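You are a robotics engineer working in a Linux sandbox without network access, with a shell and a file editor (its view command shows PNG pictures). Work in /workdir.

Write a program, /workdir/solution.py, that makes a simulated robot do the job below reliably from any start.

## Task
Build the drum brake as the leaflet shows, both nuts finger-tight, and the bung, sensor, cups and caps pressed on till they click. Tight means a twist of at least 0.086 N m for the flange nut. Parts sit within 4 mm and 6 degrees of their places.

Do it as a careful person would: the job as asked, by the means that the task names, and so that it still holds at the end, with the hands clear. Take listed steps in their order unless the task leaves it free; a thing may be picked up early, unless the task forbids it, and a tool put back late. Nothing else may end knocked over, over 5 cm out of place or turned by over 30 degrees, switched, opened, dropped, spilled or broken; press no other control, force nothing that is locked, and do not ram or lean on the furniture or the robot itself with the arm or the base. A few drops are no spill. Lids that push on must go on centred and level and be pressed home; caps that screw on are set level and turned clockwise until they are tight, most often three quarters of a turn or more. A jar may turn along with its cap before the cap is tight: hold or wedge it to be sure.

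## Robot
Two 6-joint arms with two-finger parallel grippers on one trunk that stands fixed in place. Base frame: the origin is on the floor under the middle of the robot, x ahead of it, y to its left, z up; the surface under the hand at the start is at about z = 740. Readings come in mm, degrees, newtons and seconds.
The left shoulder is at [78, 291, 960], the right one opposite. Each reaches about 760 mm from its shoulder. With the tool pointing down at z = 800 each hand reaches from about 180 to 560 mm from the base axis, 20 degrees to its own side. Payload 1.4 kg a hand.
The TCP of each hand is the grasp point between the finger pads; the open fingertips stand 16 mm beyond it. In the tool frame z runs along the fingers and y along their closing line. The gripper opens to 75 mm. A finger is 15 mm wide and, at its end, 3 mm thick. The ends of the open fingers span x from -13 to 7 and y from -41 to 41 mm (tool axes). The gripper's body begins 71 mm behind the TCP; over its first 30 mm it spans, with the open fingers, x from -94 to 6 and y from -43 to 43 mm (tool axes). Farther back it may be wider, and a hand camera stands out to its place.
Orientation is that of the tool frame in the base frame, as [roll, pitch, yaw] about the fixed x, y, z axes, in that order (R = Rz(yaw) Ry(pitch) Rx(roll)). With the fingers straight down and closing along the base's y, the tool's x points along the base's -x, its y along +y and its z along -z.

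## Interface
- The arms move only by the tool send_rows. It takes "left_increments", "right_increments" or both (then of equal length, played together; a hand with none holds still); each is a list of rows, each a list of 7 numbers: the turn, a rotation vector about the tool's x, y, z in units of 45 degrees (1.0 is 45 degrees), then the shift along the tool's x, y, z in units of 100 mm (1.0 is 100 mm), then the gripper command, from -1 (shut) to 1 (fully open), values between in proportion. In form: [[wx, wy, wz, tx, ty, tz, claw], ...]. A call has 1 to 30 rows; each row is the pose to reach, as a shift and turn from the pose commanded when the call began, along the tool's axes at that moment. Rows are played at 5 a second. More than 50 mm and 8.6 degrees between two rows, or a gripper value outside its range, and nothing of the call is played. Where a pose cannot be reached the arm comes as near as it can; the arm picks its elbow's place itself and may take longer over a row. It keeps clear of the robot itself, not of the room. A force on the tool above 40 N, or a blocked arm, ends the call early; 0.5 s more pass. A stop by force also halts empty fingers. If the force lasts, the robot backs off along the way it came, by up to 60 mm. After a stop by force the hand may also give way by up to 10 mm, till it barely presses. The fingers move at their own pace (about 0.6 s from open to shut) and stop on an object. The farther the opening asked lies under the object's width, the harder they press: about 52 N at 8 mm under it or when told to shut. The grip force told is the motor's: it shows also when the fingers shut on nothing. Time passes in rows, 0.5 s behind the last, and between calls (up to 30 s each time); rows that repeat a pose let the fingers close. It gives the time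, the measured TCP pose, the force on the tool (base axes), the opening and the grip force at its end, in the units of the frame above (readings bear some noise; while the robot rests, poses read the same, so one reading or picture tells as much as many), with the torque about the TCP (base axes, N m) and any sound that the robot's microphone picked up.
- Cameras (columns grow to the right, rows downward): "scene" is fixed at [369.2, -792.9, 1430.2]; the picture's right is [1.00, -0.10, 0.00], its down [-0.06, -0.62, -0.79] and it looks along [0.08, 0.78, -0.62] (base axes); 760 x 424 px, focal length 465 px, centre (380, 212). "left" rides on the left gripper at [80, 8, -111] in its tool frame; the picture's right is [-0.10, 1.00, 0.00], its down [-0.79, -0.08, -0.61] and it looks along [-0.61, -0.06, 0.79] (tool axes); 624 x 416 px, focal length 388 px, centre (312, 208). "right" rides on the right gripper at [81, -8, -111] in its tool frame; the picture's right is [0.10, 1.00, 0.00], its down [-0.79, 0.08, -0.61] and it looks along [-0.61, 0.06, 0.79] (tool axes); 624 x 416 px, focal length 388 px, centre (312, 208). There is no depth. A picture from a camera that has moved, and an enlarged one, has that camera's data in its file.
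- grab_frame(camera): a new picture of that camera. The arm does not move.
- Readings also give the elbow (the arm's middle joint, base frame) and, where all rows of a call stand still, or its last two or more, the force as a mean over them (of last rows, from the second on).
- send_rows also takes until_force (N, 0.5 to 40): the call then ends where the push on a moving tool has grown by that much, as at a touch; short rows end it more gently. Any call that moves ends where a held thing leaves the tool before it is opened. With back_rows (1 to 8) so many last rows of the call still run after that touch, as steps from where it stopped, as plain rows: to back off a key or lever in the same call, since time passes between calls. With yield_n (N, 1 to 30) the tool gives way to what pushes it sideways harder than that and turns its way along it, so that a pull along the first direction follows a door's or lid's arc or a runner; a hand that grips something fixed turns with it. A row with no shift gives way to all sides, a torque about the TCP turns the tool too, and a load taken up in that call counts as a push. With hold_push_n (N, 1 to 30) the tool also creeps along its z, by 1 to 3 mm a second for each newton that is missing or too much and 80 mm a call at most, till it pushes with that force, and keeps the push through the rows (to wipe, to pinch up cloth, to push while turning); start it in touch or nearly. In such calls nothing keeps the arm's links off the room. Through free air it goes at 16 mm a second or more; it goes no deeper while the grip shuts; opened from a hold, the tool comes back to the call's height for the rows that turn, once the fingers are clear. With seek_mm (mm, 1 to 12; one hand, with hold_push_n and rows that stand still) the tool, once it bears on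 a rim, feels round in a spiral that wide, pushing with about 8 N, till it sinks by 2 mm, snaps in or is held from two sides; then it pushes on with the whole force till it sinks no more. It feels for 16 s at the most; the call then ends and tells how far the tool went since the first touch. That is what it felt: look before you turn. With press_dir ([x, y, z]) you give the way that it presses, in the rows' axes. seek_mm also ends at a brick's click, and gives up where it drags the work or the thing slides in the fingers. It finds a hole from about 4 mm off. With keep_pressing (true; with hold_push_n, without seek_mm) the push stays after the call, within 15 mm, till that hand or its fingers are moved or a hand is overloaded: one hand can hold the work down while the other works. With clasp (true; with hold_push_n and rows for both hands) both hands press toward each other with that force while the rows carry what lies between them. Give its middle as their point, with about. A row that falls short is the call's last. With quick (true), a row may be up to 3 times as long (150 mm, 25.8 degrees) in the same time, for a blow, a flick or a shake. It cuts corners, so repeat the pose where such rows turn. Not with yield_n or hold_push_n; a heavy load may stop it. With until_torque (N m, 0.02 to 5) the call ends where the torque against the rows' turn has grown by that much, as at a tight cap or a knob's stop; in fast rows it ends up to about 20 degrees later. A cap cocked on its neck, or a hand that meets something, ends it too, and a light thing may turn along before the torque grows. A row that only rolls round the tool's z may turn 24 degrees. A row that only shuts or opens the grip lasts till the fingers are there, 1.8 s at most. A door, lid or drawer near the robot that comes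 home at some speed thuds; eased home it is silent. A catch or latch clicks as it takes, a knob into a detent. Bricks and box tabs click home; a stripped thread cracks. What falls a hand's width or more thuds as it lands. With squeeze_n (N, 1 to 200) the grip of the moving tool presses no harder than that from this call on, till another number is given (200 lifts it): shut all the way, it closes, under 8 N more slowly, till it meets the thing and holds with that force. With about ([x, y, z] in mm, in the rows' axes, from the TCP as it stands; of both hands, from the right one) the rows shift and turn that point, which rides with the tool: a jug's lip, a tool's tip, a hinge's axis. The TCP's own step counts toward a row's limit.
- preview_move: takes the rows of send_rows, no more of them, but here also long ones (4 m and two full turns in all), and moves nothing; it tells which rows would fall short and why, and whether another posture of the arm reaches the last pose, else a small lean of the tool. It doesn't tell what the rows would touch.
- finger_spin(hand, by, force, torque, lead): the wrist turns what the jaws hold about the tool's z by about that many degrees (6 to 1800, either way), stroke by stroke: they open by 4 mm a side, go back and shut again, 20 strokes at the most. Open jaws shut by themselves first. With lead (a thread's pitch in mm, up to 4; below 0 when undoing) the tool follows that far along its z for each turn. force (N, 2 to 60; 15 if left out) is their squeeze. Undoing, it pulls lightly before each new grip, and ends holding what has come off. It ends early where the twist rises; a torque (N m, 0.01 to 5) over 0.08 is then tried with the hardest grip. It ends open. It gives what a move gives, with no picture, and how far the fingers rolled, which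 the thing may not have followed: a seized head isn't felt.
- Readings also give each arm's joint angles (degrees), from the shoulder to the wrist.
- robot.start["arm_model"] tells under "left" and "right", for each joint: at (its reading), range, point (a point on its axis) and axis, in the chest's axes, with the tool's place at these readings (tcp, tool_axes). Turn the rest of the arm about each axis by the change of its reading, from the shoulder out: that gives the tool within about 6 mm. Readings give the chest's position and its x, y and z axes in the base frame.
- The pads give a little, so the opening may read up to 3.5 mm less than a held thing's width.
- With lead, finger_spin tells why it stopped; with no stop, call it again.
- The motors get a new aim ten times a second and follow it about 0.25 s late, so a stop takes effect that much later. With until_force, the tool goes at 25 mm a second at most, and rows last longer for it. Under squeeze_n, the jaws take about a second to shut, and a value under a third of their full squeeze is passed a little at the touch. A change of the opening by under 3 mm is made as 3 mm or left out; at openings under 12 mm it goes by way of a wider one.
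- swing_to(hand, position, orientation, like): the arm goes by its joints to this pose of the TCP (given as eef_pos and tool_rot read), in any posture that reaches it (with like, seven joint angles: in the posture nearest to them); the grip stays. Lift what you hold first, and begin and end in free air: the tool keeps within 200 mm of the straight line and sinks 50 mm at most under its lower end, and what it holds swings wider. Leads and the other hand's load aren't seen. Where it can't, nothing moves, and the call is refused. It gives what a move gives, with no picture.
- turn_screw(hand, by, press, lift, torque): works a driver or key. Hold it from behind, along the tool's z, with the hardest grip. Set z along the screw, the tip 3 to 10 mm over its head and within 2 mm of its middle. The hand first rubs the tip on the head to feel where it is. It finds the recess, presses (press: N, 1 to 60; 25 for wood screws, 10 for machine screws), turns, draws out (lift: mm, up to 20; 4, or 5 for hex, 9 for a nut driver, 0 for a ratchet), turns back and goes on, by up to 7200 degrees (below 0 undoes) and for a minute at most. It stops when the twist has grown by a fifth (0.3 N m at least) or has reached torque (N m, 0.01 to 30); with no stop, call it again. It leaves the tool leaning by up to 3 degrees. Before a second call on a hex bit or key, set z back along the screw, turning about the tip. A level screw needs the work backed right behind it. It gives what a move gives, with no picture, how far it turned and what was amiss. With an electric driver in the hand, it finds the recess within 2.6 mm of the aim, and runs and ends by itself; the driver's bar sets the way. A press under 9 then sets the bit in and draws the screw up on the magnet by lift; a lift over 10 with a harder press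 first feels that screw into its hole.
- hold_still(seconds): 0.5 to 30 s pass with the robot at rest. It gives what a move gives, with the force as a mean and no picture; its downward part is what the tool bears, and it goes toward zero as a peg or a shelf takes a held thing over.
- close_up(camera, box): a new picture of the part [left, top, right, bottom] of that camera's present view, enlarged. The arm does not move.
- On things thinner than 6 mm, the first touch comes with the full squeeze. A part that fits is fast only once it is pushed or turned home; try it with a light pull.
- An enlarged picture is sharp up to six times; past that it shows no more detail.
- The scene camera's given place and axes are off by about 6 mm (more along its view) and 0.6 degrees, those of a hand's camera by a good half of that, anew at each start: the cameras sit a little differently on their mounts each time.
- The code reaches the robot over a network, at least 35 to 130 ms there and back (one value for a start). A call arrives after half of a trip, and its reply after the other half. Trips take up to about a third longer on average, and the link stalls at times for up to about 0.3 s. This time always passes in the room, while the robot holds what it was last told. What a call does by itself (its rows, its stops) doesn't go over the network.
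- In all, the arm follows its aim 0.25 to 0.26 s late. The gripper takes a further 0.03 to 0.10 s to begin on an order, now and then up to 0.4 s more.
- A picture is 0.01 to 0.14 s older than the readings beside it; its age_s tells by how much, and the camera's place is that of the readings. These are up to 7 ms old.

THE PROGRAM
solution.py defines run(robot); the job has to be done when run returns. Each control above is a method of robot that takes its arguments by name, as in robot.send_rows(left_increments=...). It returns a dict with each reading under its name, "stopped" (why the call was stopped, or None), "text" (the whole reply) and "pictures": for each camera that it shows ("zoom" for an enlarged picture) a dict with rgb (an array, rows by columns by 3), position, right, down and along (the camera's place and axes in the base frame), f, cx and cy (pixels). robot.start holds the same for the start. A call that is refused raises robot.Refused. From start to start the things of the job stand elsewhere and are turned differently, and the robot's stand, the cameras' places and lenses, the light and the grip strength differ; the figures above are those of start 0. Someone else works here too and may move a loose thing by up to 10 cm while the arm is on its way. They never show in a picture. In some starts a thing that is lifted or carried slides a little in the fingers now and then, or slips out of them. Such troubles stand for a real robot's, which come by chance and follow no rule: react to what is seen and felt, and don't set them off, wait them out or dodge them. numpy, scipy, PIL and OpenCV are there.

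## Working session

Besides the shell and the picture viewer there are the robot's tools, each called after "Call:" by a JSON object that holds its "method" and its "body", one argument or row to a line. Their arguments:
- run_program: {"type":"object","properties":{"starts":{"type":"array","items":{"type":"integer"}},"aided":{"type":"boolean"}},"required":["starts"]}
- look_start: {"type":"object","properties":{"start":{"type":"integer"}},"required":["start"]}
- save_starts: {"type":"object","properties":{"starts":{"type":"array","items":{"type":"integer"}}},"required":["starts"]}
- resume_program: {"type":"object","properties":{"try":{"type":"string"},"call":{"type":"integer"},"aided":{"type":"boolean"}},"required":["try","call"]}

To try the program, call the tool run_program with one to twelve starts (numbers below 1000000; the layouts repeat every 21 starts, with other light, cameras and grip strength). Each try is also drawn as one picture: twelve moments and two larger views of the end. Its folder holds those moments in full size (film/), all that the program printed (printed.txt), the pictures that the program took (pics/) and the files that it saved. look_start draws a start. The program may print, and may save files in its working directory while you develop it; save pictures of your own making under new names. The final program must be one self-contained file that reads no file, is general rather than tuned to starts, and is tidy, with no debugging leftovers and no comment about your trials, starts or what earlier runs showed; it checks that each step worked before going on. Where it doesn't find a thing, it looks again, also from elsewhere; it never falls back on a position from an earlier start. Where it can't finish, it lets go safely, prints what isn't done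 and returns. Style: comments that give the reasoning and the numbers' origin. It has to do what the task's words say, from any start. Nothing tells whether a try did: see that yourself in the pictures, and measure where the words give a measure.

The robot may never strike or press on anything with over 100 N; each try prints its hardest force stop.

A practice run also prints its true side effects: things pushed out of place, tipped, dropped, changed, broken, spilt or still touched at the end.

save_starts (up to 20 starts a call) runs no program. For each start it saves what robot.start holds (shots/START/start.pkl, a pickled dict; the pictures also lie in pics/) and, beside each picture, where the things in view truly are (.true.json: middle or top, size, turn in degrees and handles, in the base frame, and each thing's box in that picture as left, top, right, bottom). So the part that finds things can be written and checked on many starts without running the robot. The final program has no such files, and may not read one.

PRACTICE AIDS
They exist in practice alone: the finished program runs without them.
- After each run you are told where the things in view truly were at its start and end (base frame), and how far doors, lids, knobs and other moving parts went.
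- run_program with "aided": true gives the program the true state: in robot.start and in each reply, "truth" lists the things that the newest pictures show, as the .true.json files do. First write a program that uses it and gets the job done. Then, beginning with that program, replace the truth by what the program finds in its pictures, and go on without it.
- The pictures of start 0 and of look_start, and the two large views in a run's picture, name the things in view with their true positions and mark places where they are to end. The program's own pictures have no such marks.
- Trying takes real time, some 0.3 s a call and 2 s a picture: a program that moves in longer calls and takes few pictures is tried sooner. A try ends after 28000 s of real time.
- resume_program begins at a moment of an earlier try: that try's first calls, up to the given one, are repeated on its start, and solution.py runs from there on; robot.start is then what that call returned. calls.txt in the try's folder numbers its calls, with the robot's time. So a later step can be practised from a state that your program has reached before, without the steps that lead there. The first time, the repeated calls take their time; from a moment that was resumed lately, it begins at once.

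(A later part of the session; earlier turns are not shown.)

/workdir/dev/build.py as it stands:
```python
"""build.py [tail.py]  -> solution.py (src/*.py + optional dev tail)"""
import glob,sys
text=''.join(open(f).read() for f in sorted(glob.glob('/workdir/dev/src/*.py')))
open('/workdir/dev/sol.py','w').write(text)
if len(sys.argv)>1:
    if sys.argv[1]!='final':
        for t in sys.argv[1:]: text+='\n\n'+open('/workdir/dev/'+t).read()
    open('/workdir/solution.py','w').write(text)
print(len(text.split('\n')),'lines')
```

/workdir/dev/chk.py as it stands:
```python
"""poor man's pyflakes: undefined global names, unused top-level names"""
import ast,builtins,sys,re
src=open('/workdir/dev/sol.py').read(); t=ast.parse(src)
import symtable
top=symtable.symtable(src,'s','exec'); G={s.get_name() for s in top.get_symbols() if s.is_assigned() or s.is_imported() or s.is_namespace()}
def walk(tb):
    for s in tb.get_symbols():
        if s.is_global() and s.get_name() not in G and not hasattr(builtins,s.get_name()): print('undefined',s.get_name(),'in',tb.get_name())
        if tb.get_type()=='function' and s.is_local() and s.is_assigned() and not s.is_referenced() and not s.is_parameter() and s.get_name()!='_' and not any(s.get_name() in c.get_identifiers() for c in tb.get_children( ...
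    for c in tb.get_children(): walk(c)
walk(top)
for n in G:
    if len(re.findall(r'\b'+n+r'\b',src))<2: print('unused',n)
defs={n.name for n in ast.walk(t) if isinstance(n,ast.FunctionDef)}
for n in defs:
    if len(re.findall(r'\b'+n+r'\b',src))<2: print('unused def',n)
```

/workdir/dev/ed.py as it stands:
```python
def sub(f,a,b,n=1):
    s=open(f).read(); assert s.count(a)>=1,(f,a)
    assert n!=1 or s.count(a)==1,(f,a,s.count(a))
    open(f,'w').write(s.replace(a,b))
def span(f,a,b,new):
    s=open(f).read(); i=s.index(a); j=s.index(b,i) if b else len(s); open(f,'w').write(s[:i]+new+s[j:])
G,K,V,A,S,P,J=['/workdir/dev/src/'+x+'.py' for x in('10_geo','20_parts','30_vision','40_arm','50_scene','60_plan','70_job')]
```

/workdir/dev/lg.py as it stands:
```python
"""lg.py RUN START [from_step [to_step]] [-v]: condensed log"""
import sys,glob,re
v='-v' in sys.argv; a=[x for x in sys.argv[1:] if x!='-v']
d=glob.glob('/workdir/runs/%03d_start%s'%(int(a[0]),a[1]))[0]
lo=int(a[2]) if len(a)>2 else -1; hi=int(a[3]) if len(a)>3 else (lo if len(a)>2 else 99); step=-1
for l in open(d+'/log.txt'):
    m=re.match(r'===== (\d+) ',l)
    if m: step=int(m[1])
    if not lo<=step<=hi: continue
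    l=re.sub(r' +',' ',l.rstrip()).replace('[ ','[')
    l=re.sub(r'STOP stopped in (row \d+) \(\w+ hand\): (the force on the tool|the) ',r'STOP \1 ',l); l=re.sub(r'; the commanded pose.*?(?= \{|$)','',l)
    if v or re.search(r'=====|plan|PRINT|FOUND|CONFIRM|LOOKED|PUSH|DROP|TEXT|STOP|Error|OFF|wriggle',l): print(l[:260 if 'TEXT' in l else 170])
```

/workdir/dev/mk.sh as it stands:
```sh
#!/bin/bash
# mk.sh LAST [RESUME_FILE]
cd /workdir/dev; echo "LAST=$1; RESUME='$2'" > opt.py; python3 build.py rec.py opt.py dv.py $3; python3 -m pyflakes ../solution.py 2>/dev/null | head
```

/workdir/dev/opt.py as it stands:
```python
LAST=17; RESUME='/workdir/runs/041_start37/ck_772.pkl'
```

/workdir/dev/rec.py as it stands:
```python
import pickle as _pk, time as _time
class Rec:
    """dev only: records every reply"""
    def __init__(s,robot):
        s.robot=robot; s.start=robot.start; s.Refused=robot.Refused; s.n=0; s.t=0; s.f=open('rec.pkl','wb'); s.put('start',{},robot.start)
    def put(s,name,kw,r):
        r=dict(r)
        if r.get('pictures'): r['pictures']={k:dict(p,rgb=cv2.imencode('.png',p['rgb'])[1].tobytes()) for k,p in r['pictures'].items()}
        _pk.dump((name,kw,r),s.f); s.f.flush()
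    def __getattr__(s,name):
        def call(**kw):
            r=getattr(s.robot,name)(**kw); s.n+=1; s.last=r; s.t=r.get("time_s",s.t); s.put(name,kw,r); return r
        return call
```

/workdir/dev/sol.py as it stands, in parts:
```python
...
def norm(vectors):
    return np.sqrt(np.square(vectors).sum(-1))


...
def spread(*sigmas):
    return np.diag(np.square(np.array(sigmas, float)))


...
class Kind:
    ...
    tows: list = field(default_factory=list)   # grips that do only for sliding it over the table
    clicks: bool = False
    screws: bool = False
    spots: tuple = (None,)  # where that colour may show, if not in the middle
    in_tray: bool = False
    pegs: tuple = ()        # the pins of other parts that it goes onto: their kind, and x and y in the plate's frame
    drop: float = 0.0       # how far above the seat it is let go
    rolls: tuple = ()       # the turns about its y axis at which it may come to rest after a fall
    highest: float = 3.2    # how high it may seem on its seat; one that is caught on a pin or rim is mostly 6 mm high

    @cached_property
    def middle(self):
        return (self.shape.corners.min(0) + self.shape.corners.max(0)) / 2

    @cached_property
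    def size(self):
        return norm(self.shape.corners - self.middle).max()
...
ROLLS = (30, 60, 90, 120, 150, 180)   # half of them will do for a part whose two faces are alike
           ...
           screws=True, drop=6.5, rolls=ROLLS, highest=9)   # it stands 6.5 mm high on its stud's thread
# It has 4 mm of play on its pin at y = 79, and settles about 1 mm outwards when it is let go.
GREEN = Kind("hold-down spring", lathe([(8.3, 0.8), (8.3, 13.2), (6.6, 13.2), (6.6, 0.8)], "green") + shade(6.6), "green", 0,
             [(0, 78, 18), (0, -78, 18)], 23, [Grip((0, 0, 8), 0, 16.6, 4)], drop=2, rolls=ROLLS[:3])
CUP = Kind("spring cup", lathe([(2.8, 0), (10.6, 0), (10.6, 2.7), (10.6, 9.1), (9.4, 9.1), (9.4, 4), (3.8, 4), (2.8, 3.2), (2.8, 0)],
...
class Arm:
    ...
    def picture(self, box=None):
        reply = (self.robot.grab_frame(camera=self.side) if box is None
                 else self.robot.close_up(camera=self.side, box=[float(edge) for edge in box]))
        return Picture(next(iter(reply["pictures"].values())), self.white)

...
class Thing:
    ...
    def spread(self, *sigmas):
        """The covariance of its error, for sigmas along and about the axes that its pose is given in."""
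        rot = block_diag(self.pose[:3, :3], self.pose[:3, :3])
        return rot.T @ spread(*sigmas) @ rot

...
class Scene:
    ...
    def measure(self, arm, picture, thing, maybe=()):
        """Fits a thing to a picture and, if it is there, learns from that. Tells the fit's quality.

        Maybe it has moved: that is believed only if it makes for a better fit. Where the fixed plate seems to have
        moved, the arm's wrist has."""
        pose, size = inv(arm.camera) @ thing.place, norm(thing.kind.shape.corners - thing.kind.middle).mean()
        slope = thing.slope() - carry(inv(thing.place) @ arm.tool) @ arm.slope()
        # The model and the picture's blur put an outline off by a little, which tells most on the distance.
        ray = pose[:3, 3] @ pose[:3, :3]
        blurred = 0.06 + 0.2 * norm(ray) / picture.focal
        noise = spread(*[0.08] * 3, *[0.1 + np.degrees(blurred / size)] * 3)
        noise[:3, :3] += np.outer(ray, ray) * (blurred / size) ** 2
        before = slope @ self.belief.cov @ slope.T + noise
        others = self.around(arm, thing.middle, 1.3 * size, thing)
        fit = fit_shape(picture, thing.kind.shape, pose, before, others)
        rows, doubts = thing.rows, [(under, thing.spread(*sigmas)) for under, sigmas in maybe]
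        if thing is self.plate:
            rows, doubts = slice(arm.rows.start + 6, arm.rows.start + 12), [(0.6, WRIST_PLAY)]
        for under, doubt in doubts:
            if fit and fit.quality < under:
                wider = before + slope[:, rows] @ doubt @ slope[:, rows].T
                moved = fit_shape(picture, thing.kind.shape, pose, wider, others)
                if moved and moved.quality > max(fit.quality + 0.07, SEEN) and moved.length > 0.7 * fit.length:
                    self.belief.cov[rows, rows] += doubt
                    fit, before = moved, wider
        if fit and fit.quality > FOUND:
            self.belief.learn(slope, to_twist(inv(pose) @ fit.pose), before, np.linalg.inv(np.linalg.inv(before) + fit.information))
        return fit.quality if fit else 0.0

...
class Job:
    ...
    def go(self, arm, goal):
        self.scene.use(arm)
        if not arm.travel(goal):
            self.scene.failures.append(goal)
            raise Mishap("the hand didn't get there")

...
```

View /workdir/v/a.png

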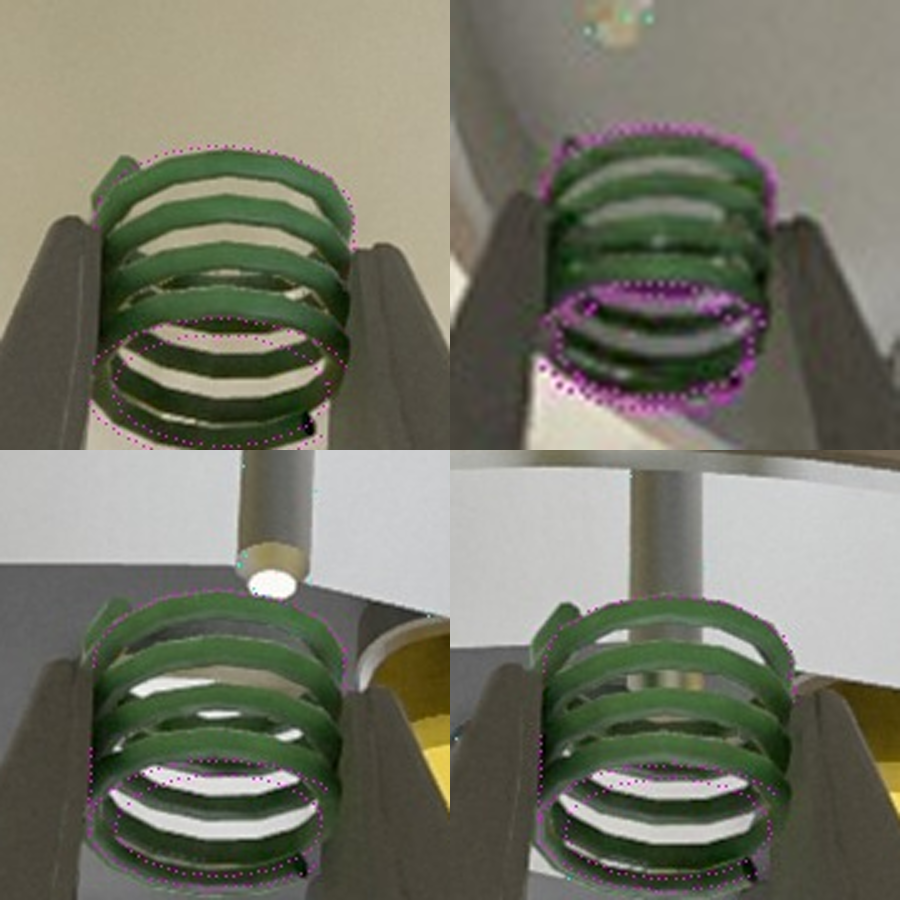

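```bash
cd /workdir/dev; python3 - <<'E'
from ed import *
sub(K,'''    highest: float = 3.2 ''','''    error: float = 0.06     # how far its true outline may lie from the shape's
    highest: float = 3.2 ''')
sub(K,'''# It has 4 mm of play on its pin at y = 79, and settles about 1 mm outwards when it is let go.''','''# A coil, drawn as a tube. It has 4 mm of play on its pin at y = 79, and settles about 1 mm outwards when it is let go.''')
sub(K,'''drop=2, rolls=ROLLS[:3])''','''drop=2, rolls=ROLLS[:3], error=0.6)''')
sub(S,'''        blurred = 0.06 + 0.2 * norm(ray) / picture.focal
        noise = spread(*[0.08] * 3,''','''        blurred = thing.kind.error + 0.2 * norm(ray) / picture.focal
        noise = spread(*[thing.kind.error + 0.02] * 3,''')
E
grep -n "ckpt" ../runs/041_start29/log.txt | sed -n 9,13p; ./mk.sh 11 /workdir/runs/041_start29/ck_559.pkl
```

```text
510:#### ckpt call 329 step 8 t 594.4 cpu 95 rss 283
735:#### ckpt call 515 step 9 t 850.0 cpu 106 rss 283
800:#### ckpt call 559 step 10 t 937.8 cpu 119 rss 283
1032:#### ckpt call 704 step 11 t 1146.2 cpu 142 rss 283
1089:#### ckpt call 744 step 12 t 1227.7 cpu 159 rss 283
2223 lines
```

Call:
{"method": "resume_program", "body": {
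  "try": "041_start29",
  "call": 559
}}

```text
start 29: the program ran to its end; ended at 985 s after 24 calls; force stops 0; side effects: none; picture: runs/043_start29/film.png
truly, at the start (base frame, mm): wheel cylinder middle [399.0, 202.0, 757.0], turned -119.0 degrees; anchor block middle [323.0, 289.0, 749.0], turned -83.0 degrees; anchor cover plate middle [449.0, 381.0, 754.0], turned -70.0 degrees; leading brake shoe middle [539.0, 240.0, 756.0], turned -99.0 degrees; green hold-down spring middle [621.0, -256.0, 747.0], turned -124.0 degrees; trailing brake shoe middle [580.0, -145.0, 756.0], turned -75.0 degrees; green hold-down spring middle [443.0, -195.0, 747.0], turned -73.0 degrees; handbrake lever middle [589.0, 431.0, 760.0], turned 20.0 degrees; adjuster pawl middle [557.0, 422.0, 760.0], turned 20.0 degrees; adjuster strut middle [498.0, 398.0, 757.0], turned -70.0 degrees; red return spring middle [728.0, -234.0, 746.0], turned -92.0 degrees; blue return spring middle [560.0, -343.0, 746.0], turned -111.0 degrees; spring cup middle [445.0, -264.0, 744.0], turned -77.0 degrees; teal pivot cap middle [446.0, -158.0, 745.0], turned -93.0 degrees; flange nut middle [340.0, 117.0, 746.0], turned -84.0 degrees; spring cup middle [430.0, -314.0, 744.0], turned -109.0 degrees
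truly, at the end (base frame, mm): wheel cylinder middle [607.0, 40.0, 785.0], turned -89.0 degrees; anchor block middle [457.0, 40.0, 777.0], turned -90.0 degrees; anchor cover plate middle [456.0, 40.0, 788.0], turned 90.0 degrees; leading brake shoe middle [533.0, 103.0, 784.0], turned -90.0 degrees; green hold-down spring middle [536.0, -37.0, 793.0], turned -34.0 degrees; trailing brake shoe middle [533.0, -22.0, 784.0], turned -90.0 degrees; green hold-down spring middle [534.0, 119.0, 793.0], turned -74.0 degrees; handbrake lever middle [589.0, 431.0, 760.0], turned 20.0 degrees; adjuster pawl middle [557.0, 422.0, 760.0], turned 20.0 degrees; adjuster strut middle [498.0, 398.0, 757.0], turned -70.0 degrees; red return spring middle [728.0, -234.0, 746.0], turned -92.0 degrees; blue return spring middle [560.0, -343.0, 746.0], turned -111.0 degrees; spring cup middle [445.0, -264.0, 744.0], turned -77.0 degrees; teal pivot cap middle [446.0, -158.0, 745.0], turned -93.0 degrees; flange nut middle [457.0, 55.0, 795.0], turned -114.0 degrees; spring cup middle [430.0, -314.0, 744.0], turned -109.0 degrees
```

```bash
cd /workdir/dev; python3 lg.py 043 29 10 10 -v | cut -c1-150
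```

```text
===== 10 hold-down spring
plan hold-down spring [620.1 -260.1 739.2] -0 0 right cost 3.7 lean 24 w17 in 0 out 0 (array([23.9, -1.8, -4.0]), array([10.7, 21.5, 62.4])) (36.6, 32
560 travel l by [-242.8 255.1 76.3] miss [-1.7 -1.7 -0.7] 0.5 f[2.1 0.5 -0.7] w24.7
561 travel r by [314.1 118.1 -116.6] miss [2.8 -2.6 2.5] 0.5 f[-0.8 -0.3 2.0] w36.7
 see hold-down q0.73 moved [-0.5 1.0 -0.1 0.0 0.0 -0.5]
563 glide r by [5.7 3.6 -34.6] miss [-0.5 -0.2 -0.7] 0.4 f[-2.9 -1.0 0.7] w36.7
 see hold-down q0.67 moved [-0.1 0.5 -0.0 -0.0 -0.0 1.0]
565 glide r by [0.4 0.6 -14.1] miss [-0.6 0.7 -0.8] 0.5 f[2.0 -0.4 -0.5] w36.7 {'until_force': 9.0}
566 send r [616.1 -257.9 763.4] r-3 tw0.01 f[-3.6 -0.6 0.1] w15.5
567 glide r by [0.0 0.0 40.0] miss [-1.6 0.6 -4.5] 0.5 f[1.0 0.4 -1.6] w15.5 {'until_force': 20.0}
 see hold-down q0.69 moved [1.2 0.0 1.4 -0.1 0.0 -0.0]
569 travel r by [-78.1 213.0 49.5] miss [1.5 -2.4 -0.6] 0.6 f[2.2 0.6 0.6] w15.5
 see backing pl q0.68 moved [-0.3 -0.7 -0.2 0.1 0.4 -0.1]
 see hold-down q0.75
 OFF [1.6 -1.6 39.0 -0.3 -0.8 -0.4]
571 glide r by [-1.6 1.5 -12.0] miss [-0.6 -1.1 -1.8] 0.5 f[2.4 2.8 0.2] w15.5
 see backing pl q0.80
 see hold-down q0.69
 OFF [-0.7 -1.2 25.9 -0.7 -0.6 -0.2]
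573 wriggle r by [0.6 1.2 -7.9] miss [0.4 -0.3 1.3] 0.3 f[1.7 1.6 -0.8] w15.5
 see backing pl q0.76
 see hold-down q0.70
 OFF [-0.1 0.1 19.3 -0.6 -0.9 -0.1]
575 glide r by [0.1 -0.1 -15.3] miss [0.7 0.5 2.6] 0.3 f[-0.4 -0.6 0.3] w15.5 {'until_force': 12}
576 wriggle r by [-0.8 -0.5 -6.6] miss [0.4 0.8 0.1] 0.2 f[3.1 0.6 3.8] w15.5
 see backing pl q0.75 moved [-0.7 -0.2 -1.2 0.0 0.1 0.0]
 see hold-down q0.68
 OFF [1.0 0.9 1.2 -0.2 -1.3 0.2]
578 send r [536.9 -43.5 810.8] r63 tw-0.02 f[-1.1 0.1 -0.6] w15.5
 see backing pl q0.75
 see hold-down q0.67
 OFF [1.1 0.7 1.1 -0.1 -1.3 0.2]
580 send r [536.3 -44.0 809.7] r63 tw0.02 f[-1.2 -0.9 0.1] w32.5
581 glide r by [0.0 0.0 45.0] miss [0.9 0.9 3.3] 0.3 f[-3.6 -0.8 -0.6] w32.5
 see backing pl q0.72 moved [-0.8 -0.3 -1.0 -0.1 0.2 0.0]
 see hold-down q0.66
 OFF [1.2 1.0 0.2 -0.0 -1.1 0.2]
===== True [array([1.2, 1.0, 0.2, -0.0, -1.1, 0.2])]
#### ckpt call 582 step 11 t 979.2 cpu 7 rss 177
583 travel r by [-247.8 -332.0 71.1] miss [1.4 -2.0 -2.9] 1.0 f[1.4 -0.3 0.1] w32.5
#### end call 583 t 985.1 cpu 7 rss 177
```

```bash
cd /workdir/runs; grep -H "PRINT" 0[2-4]*/log.txt | grep -v "Not fitted\|is built" | awk -F'/log.txt:' '{print $1, $2}' | cut -c1-130 | tail -70
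```

```text
031_start3 PRINT 164 ^^^^^
035_start14 PRINT 716 strut: it isn't where it was seen
035_start16 PRINT seek f[-3.3 -4.8  9.8] w15.5 {'hold_push_n': 8, 'seek_mm': 5} TEXT the right tool went since the first touch: [-
035_start16 PRINT 577 hold-down spring: there is no way to take it
035_start16 PRINT 586 hold-down spring: there is no way to take it
035_start16 PRINT 595 hold-down spring: there is no way to take it
035_start16 PRINT 604 hold-down spring: there is no way to take it
035_start16 PRINT 613 hold-down spring: there is no way to take it
035_start16 PRINT 622 hold-down spring: there is no way to take it
035_start16 PRINT 631 hold-down spring: there is no way to take it
035_start16 PRINT 640 hold-down spring: there is no way to take it
035_start16 PRINT 649 hold-down spring: there is no way to take it
035_start16 PRINT 658 hold-down spring: there is no way to take it
035_start16 PRINT 667 hold-down spring: there is no way to take it
035_start16 PRINT 676 hold-down spring: there is no way to take it
035_start16 PRINT 685 hold-down spring: there is no way to take it
035_start16 PRINT 685 Stopped: the hold-down spring couldn't be fitted.
035_start18 PRINT 335 flange nut: it isn't where it was seen
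035_start18 PRINT 455 hold-down spring: the fingers didn't get hold of it
035_start18 PRINT 655 handbrake lever: it has slipped out of the fingers
035_start2 PRINT 656 handbrake lever: it doesn't go onto its seat
035_start3 PRINT 206 trailing shoe: it has slipped out of the fingers
035_start3 PRINT 658 handbrake lever: it didn't stay on its seat
036_start27 PRINT 54 sensor: it isn't where it was seen
036_start28 PRINT 837 pivot cap: it isn't where it was seen
036_start29 PRINT 131 wheel cylinder: it has slipped out of the fingers
036_start29 PRINT 145 wheel cylinder: it has slipped out of the fingers
036_start29 PRINT 629 hold-down spring: it has slid too far in the fingers
036_start29 PRINT 803 strut: it has slipped out of the fingers
036_start33 PRINT 238 trailing shoe: it has slipped out of the fingers
036_start33 PRINT 289 cover plate: the fingers didn't get hold of it
036_start33 PRINT 465 flange nut: the fingers have ridden up on it
036_start33 PRINT 491 flange nut: the fingers have ridden up on it
036_start33 PRINT 513 flange nut: the fingers have ridden up on it
036_start33 PRINT 527 flange nut: the fingers have ridden up on it
036_start33 PRINT 676 spring cup: it isn't where it was seen
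036_start33 PRINT 727 pawl: it isn't where it was seen
036_start37 PRINT 350 flange nut: it isn't where it was seen
036_start37 PRINT 778 red spring: it isn't where it was seen
036_start37 PRINT 790 red spring: it isn't where it was seen
036_start37 PRINT 807 red spring: it isn't where it was seen
036_start37 PRINT 824 red spring: it isn't where it was seen
036_start37 PRINT 842 red spring: it isn't where it was seen
036_start37 PRINT 859 red spring: it isn't where it was seen
036_start37 PRINT 878 red spring: something is in the fingers' way
036_start37 PRINT 896 red spring: there is no way to take it
036_start37 PRINT 905 red spring: there is no way to take it
036_start37 PRINT 916 red spring: it isn't where it was seen
036_start37 PRINT 931 red spring: there is no way to take it
036_start37 PRINT 931 Stopped: the red spring couldn't be fitted.
037_start37 PRINT 778                        ~~~~^^^^^^^^^^^^^^^^^^^
041_start21 PRINT 146 bung: it has slipped out of the fingers
041_start21 PRINT 150 ine 1486, in look_for
041_start22 PRINT 140 wheel cylinder: it isn't where it was seen
041_start22 PRINT 392 flange nut: the fingers have ridden up on it
041_start22 PRINT 807 pivot cap: it has slipped out of the fingers
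041_start29 PRINT 671 hold-down spring: it doesn't go onto its seat
041_start33 PRINT 182 wheel cylinder: it has slid too far in the fingers
041_start33 PRINT 756 pawl: it isn't where it was seen
041_start33 PRINT 769 ine 1486, in look_for
041_start35 PRINT 429 flange nut: the fingers have ridden up on it
041_start35 PRINT 433 flange nut: the fingers have ridden up on it
041_start35 PRINT 462 flange nut: the fingers have ridden up on it
041_start35 PRINT 470 flange nut: the fingers have ridden up on it
041_start35 PRINT 478 flange nut: the fingers have ridden up on it
041_start35 PRINT 527 flange nut: the fingers have ridden up on it
041_start35 PRINT 535 flange nut: the fingers have ridden up on it
041_start37 PRINT 782 red spring: the fingers didn't get hold of it
041_start37 PRINT 789 red spring: there is no way to take it
041_start37 PRINT 796 red spring: there is no way to take it
```

```bash
cd /workdir/runs; for f in 03[0-6]*/log.txt 041*/log.txt; do awk -v f=${f%/log.txt} '/slipped/{print f, $0; print "    prev:", substr(p2,1,130); print "    prev:", substr(p1,1,130); w=1} w&&/^FOUND/{print "    ",$0; w=0} /(glide|travel|send|wriggle)/{p2=p1;p1=$0}' $f; done | sed 's/  */ /g'
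```

```text
030_start0 PRINT 350 flange nut: it has slipped out of the fingers
 prev: 347 send l [359.9 -0.4 764.1] r-17 tw0.03 f[-2.0 1.3 0.5] w12.2
 prev: 348 glide l by [ 0.0 0.0 40.0] miss [ 0.0 -0.2 -3.9] 0.2 f[-0.2 1.0 -2.2] w12.2
 FOUND flange nut [360.8 -3.4 745.9] 0 0
031_start2 PRINT 471 hold-down spring: it has slipped out of the fingers
 prev: 469 glide r by [ -1.1 0.7 -14.3] miss [-0.4 -0.1 0.2] 0.1 f[ 0.2 -0.4 1.0] w37.1 {'until_force': 9.0}
 prev: 470 send r [ 379.6 -275.7 762.6] r-4 tw-0.02 f[ 0.1 -0.3 0.2] w15.5
035_start18 PRINT 655 handbrake lever: it has slipped out of the fingers
 prev: 653 glide r by [-0.9 -0.6 -1.0] miss [ 0.1 0.1 -0.4] 0.1 f[ 0.1 -0.5 0.2] w26.0
 prev: 654 send r [ 381.2 -111.1 764.0] r0 tw0.00 f[ 0.6 -0.3 2.4] w4.8
 FOUND handbrake lever [ 366.3 -103.6 750.9] -8 2 score 0.39 rough
035_start3 PRINT 206 trailing shoe: it has slipped out of the fingers
 prev: 203 send r [ 493.0 -157.1 779.1] r-14 tw0.03 f[-0.1 0.5 3.2] w5.9
 prev: 204 glide r by [ 0.0 0.0 40.0] miss [-3.2 -1.2 -6.3] 1.0 f[-0.4 0.0 -4.0] w5.9 {'until_force': 20.0}
 FOUND trailing shoe [ 492.2 -110.1 758.6] 11 0 score 0.53 rough
036_start29 PRINT 131 wheel cylinder: it has slipped out of the fingers
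 prev: 129 glide l by [0.1 0.0 0.5] miss [ 0.6 -0.2 0.6] 0.1 f[-0.3 -0.5 -1.1] w46.1
 prev: 130 send l [392.7 200.6 774.1] r57 tw-0.01 f[ 0.5 -0.5 -0.5] w25.1
 FOUND wheel cylinder [397.3 194.6 757.0] 148 0 score 0.67 
036_start29 PRINT 145 wheel cylinder: it has slipped out of the fingers
 prev: 143 glide l by [ 0.9 0.2 -21.6] miss [ 1.2 -0.1 -0.3] 0.2 f[-1.4 -0.1 1.2] w46.5 {'until_force': 9.0}
 prev: 144 send l [397.8 197.7 774.4] r55 tw0.05 f[-1.2 -0.4 1.8] w25.1
 FOUND wheel cylinder [400.4 193.9 756.8] -33 1 score 0.64 rough
036_start29 PRINT 803 strut: it has slipped out of the fingers
 prev: 801 glide l by [-0.0 2.1 1.0] miss [ 1.1 0.3 -0.2] 0.3 f[ 0.2 -0.1 0.2] w15.6
 prev: 802 send l [491.0 394.1 774.4] r-82 tw0.03 f[1.0 0.1 1.1] w6.4
 FOUND strut [498.9 398.7 757.7] 19 1 score 0.61 rough
036_start33 PRINT 238 trailing shoe: it has slipped out of the fingers
 prev: 236 glide r by [-0.5 0.9 0.1] miss [1.0 0.2 0.7] 0.1 f[-3.3 -0.4 0.0] w26.6
 prev: 237 send r [ 575.6 -153.0 778.8] r5 tw0.01 f[0.6 0.3 2.3] w5.9
 FOUND trailing shoe [ 567.3 -130.5 756.5] 28 0 score 0.64 
041_start21 PRINT 146 bung: it has slipped out of the fingers
 prev: 143 send l [357.7 37.5 765.8] r-8 tw-0.01 f[-1.5 0.9 0.4] w15.5
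 prev: 144 glide l by [ 0.0 0.0 40.0] miss [ 1.4 0.8 -3.4] 0.2 f[ 0.2 0.4 -2.0] w15.5 {'until_force': 20.0}
041_start22 PRINT 807 pivot cap: it has slipped out of the fingers
 prev: 804 send r [ 467.2 -220.3 760.1] r5 tw-0.03 f[-1.6 -0.3 0.8] w12.7
 prev: 805 glide r by [ 0.0 0.0 40.0] miss [ 0.3 0.1 -3.5] 0.1 f[ 1.0 0.7 -0.9] w12.7 {'until_force': 20.0}
 FOUND pivot cap [358.3 -0.4 745.0] 0 0 score 0.76 
```

```bash
cd /workdir/dev; python3 chk.py | grep -v "unused local\|unused def __"; ./mk.sh 20; nproc; df -h /workdir | tail -1
```

```text
2223 lines
2
/dev/vda        252G   15G   67G  19% /
```

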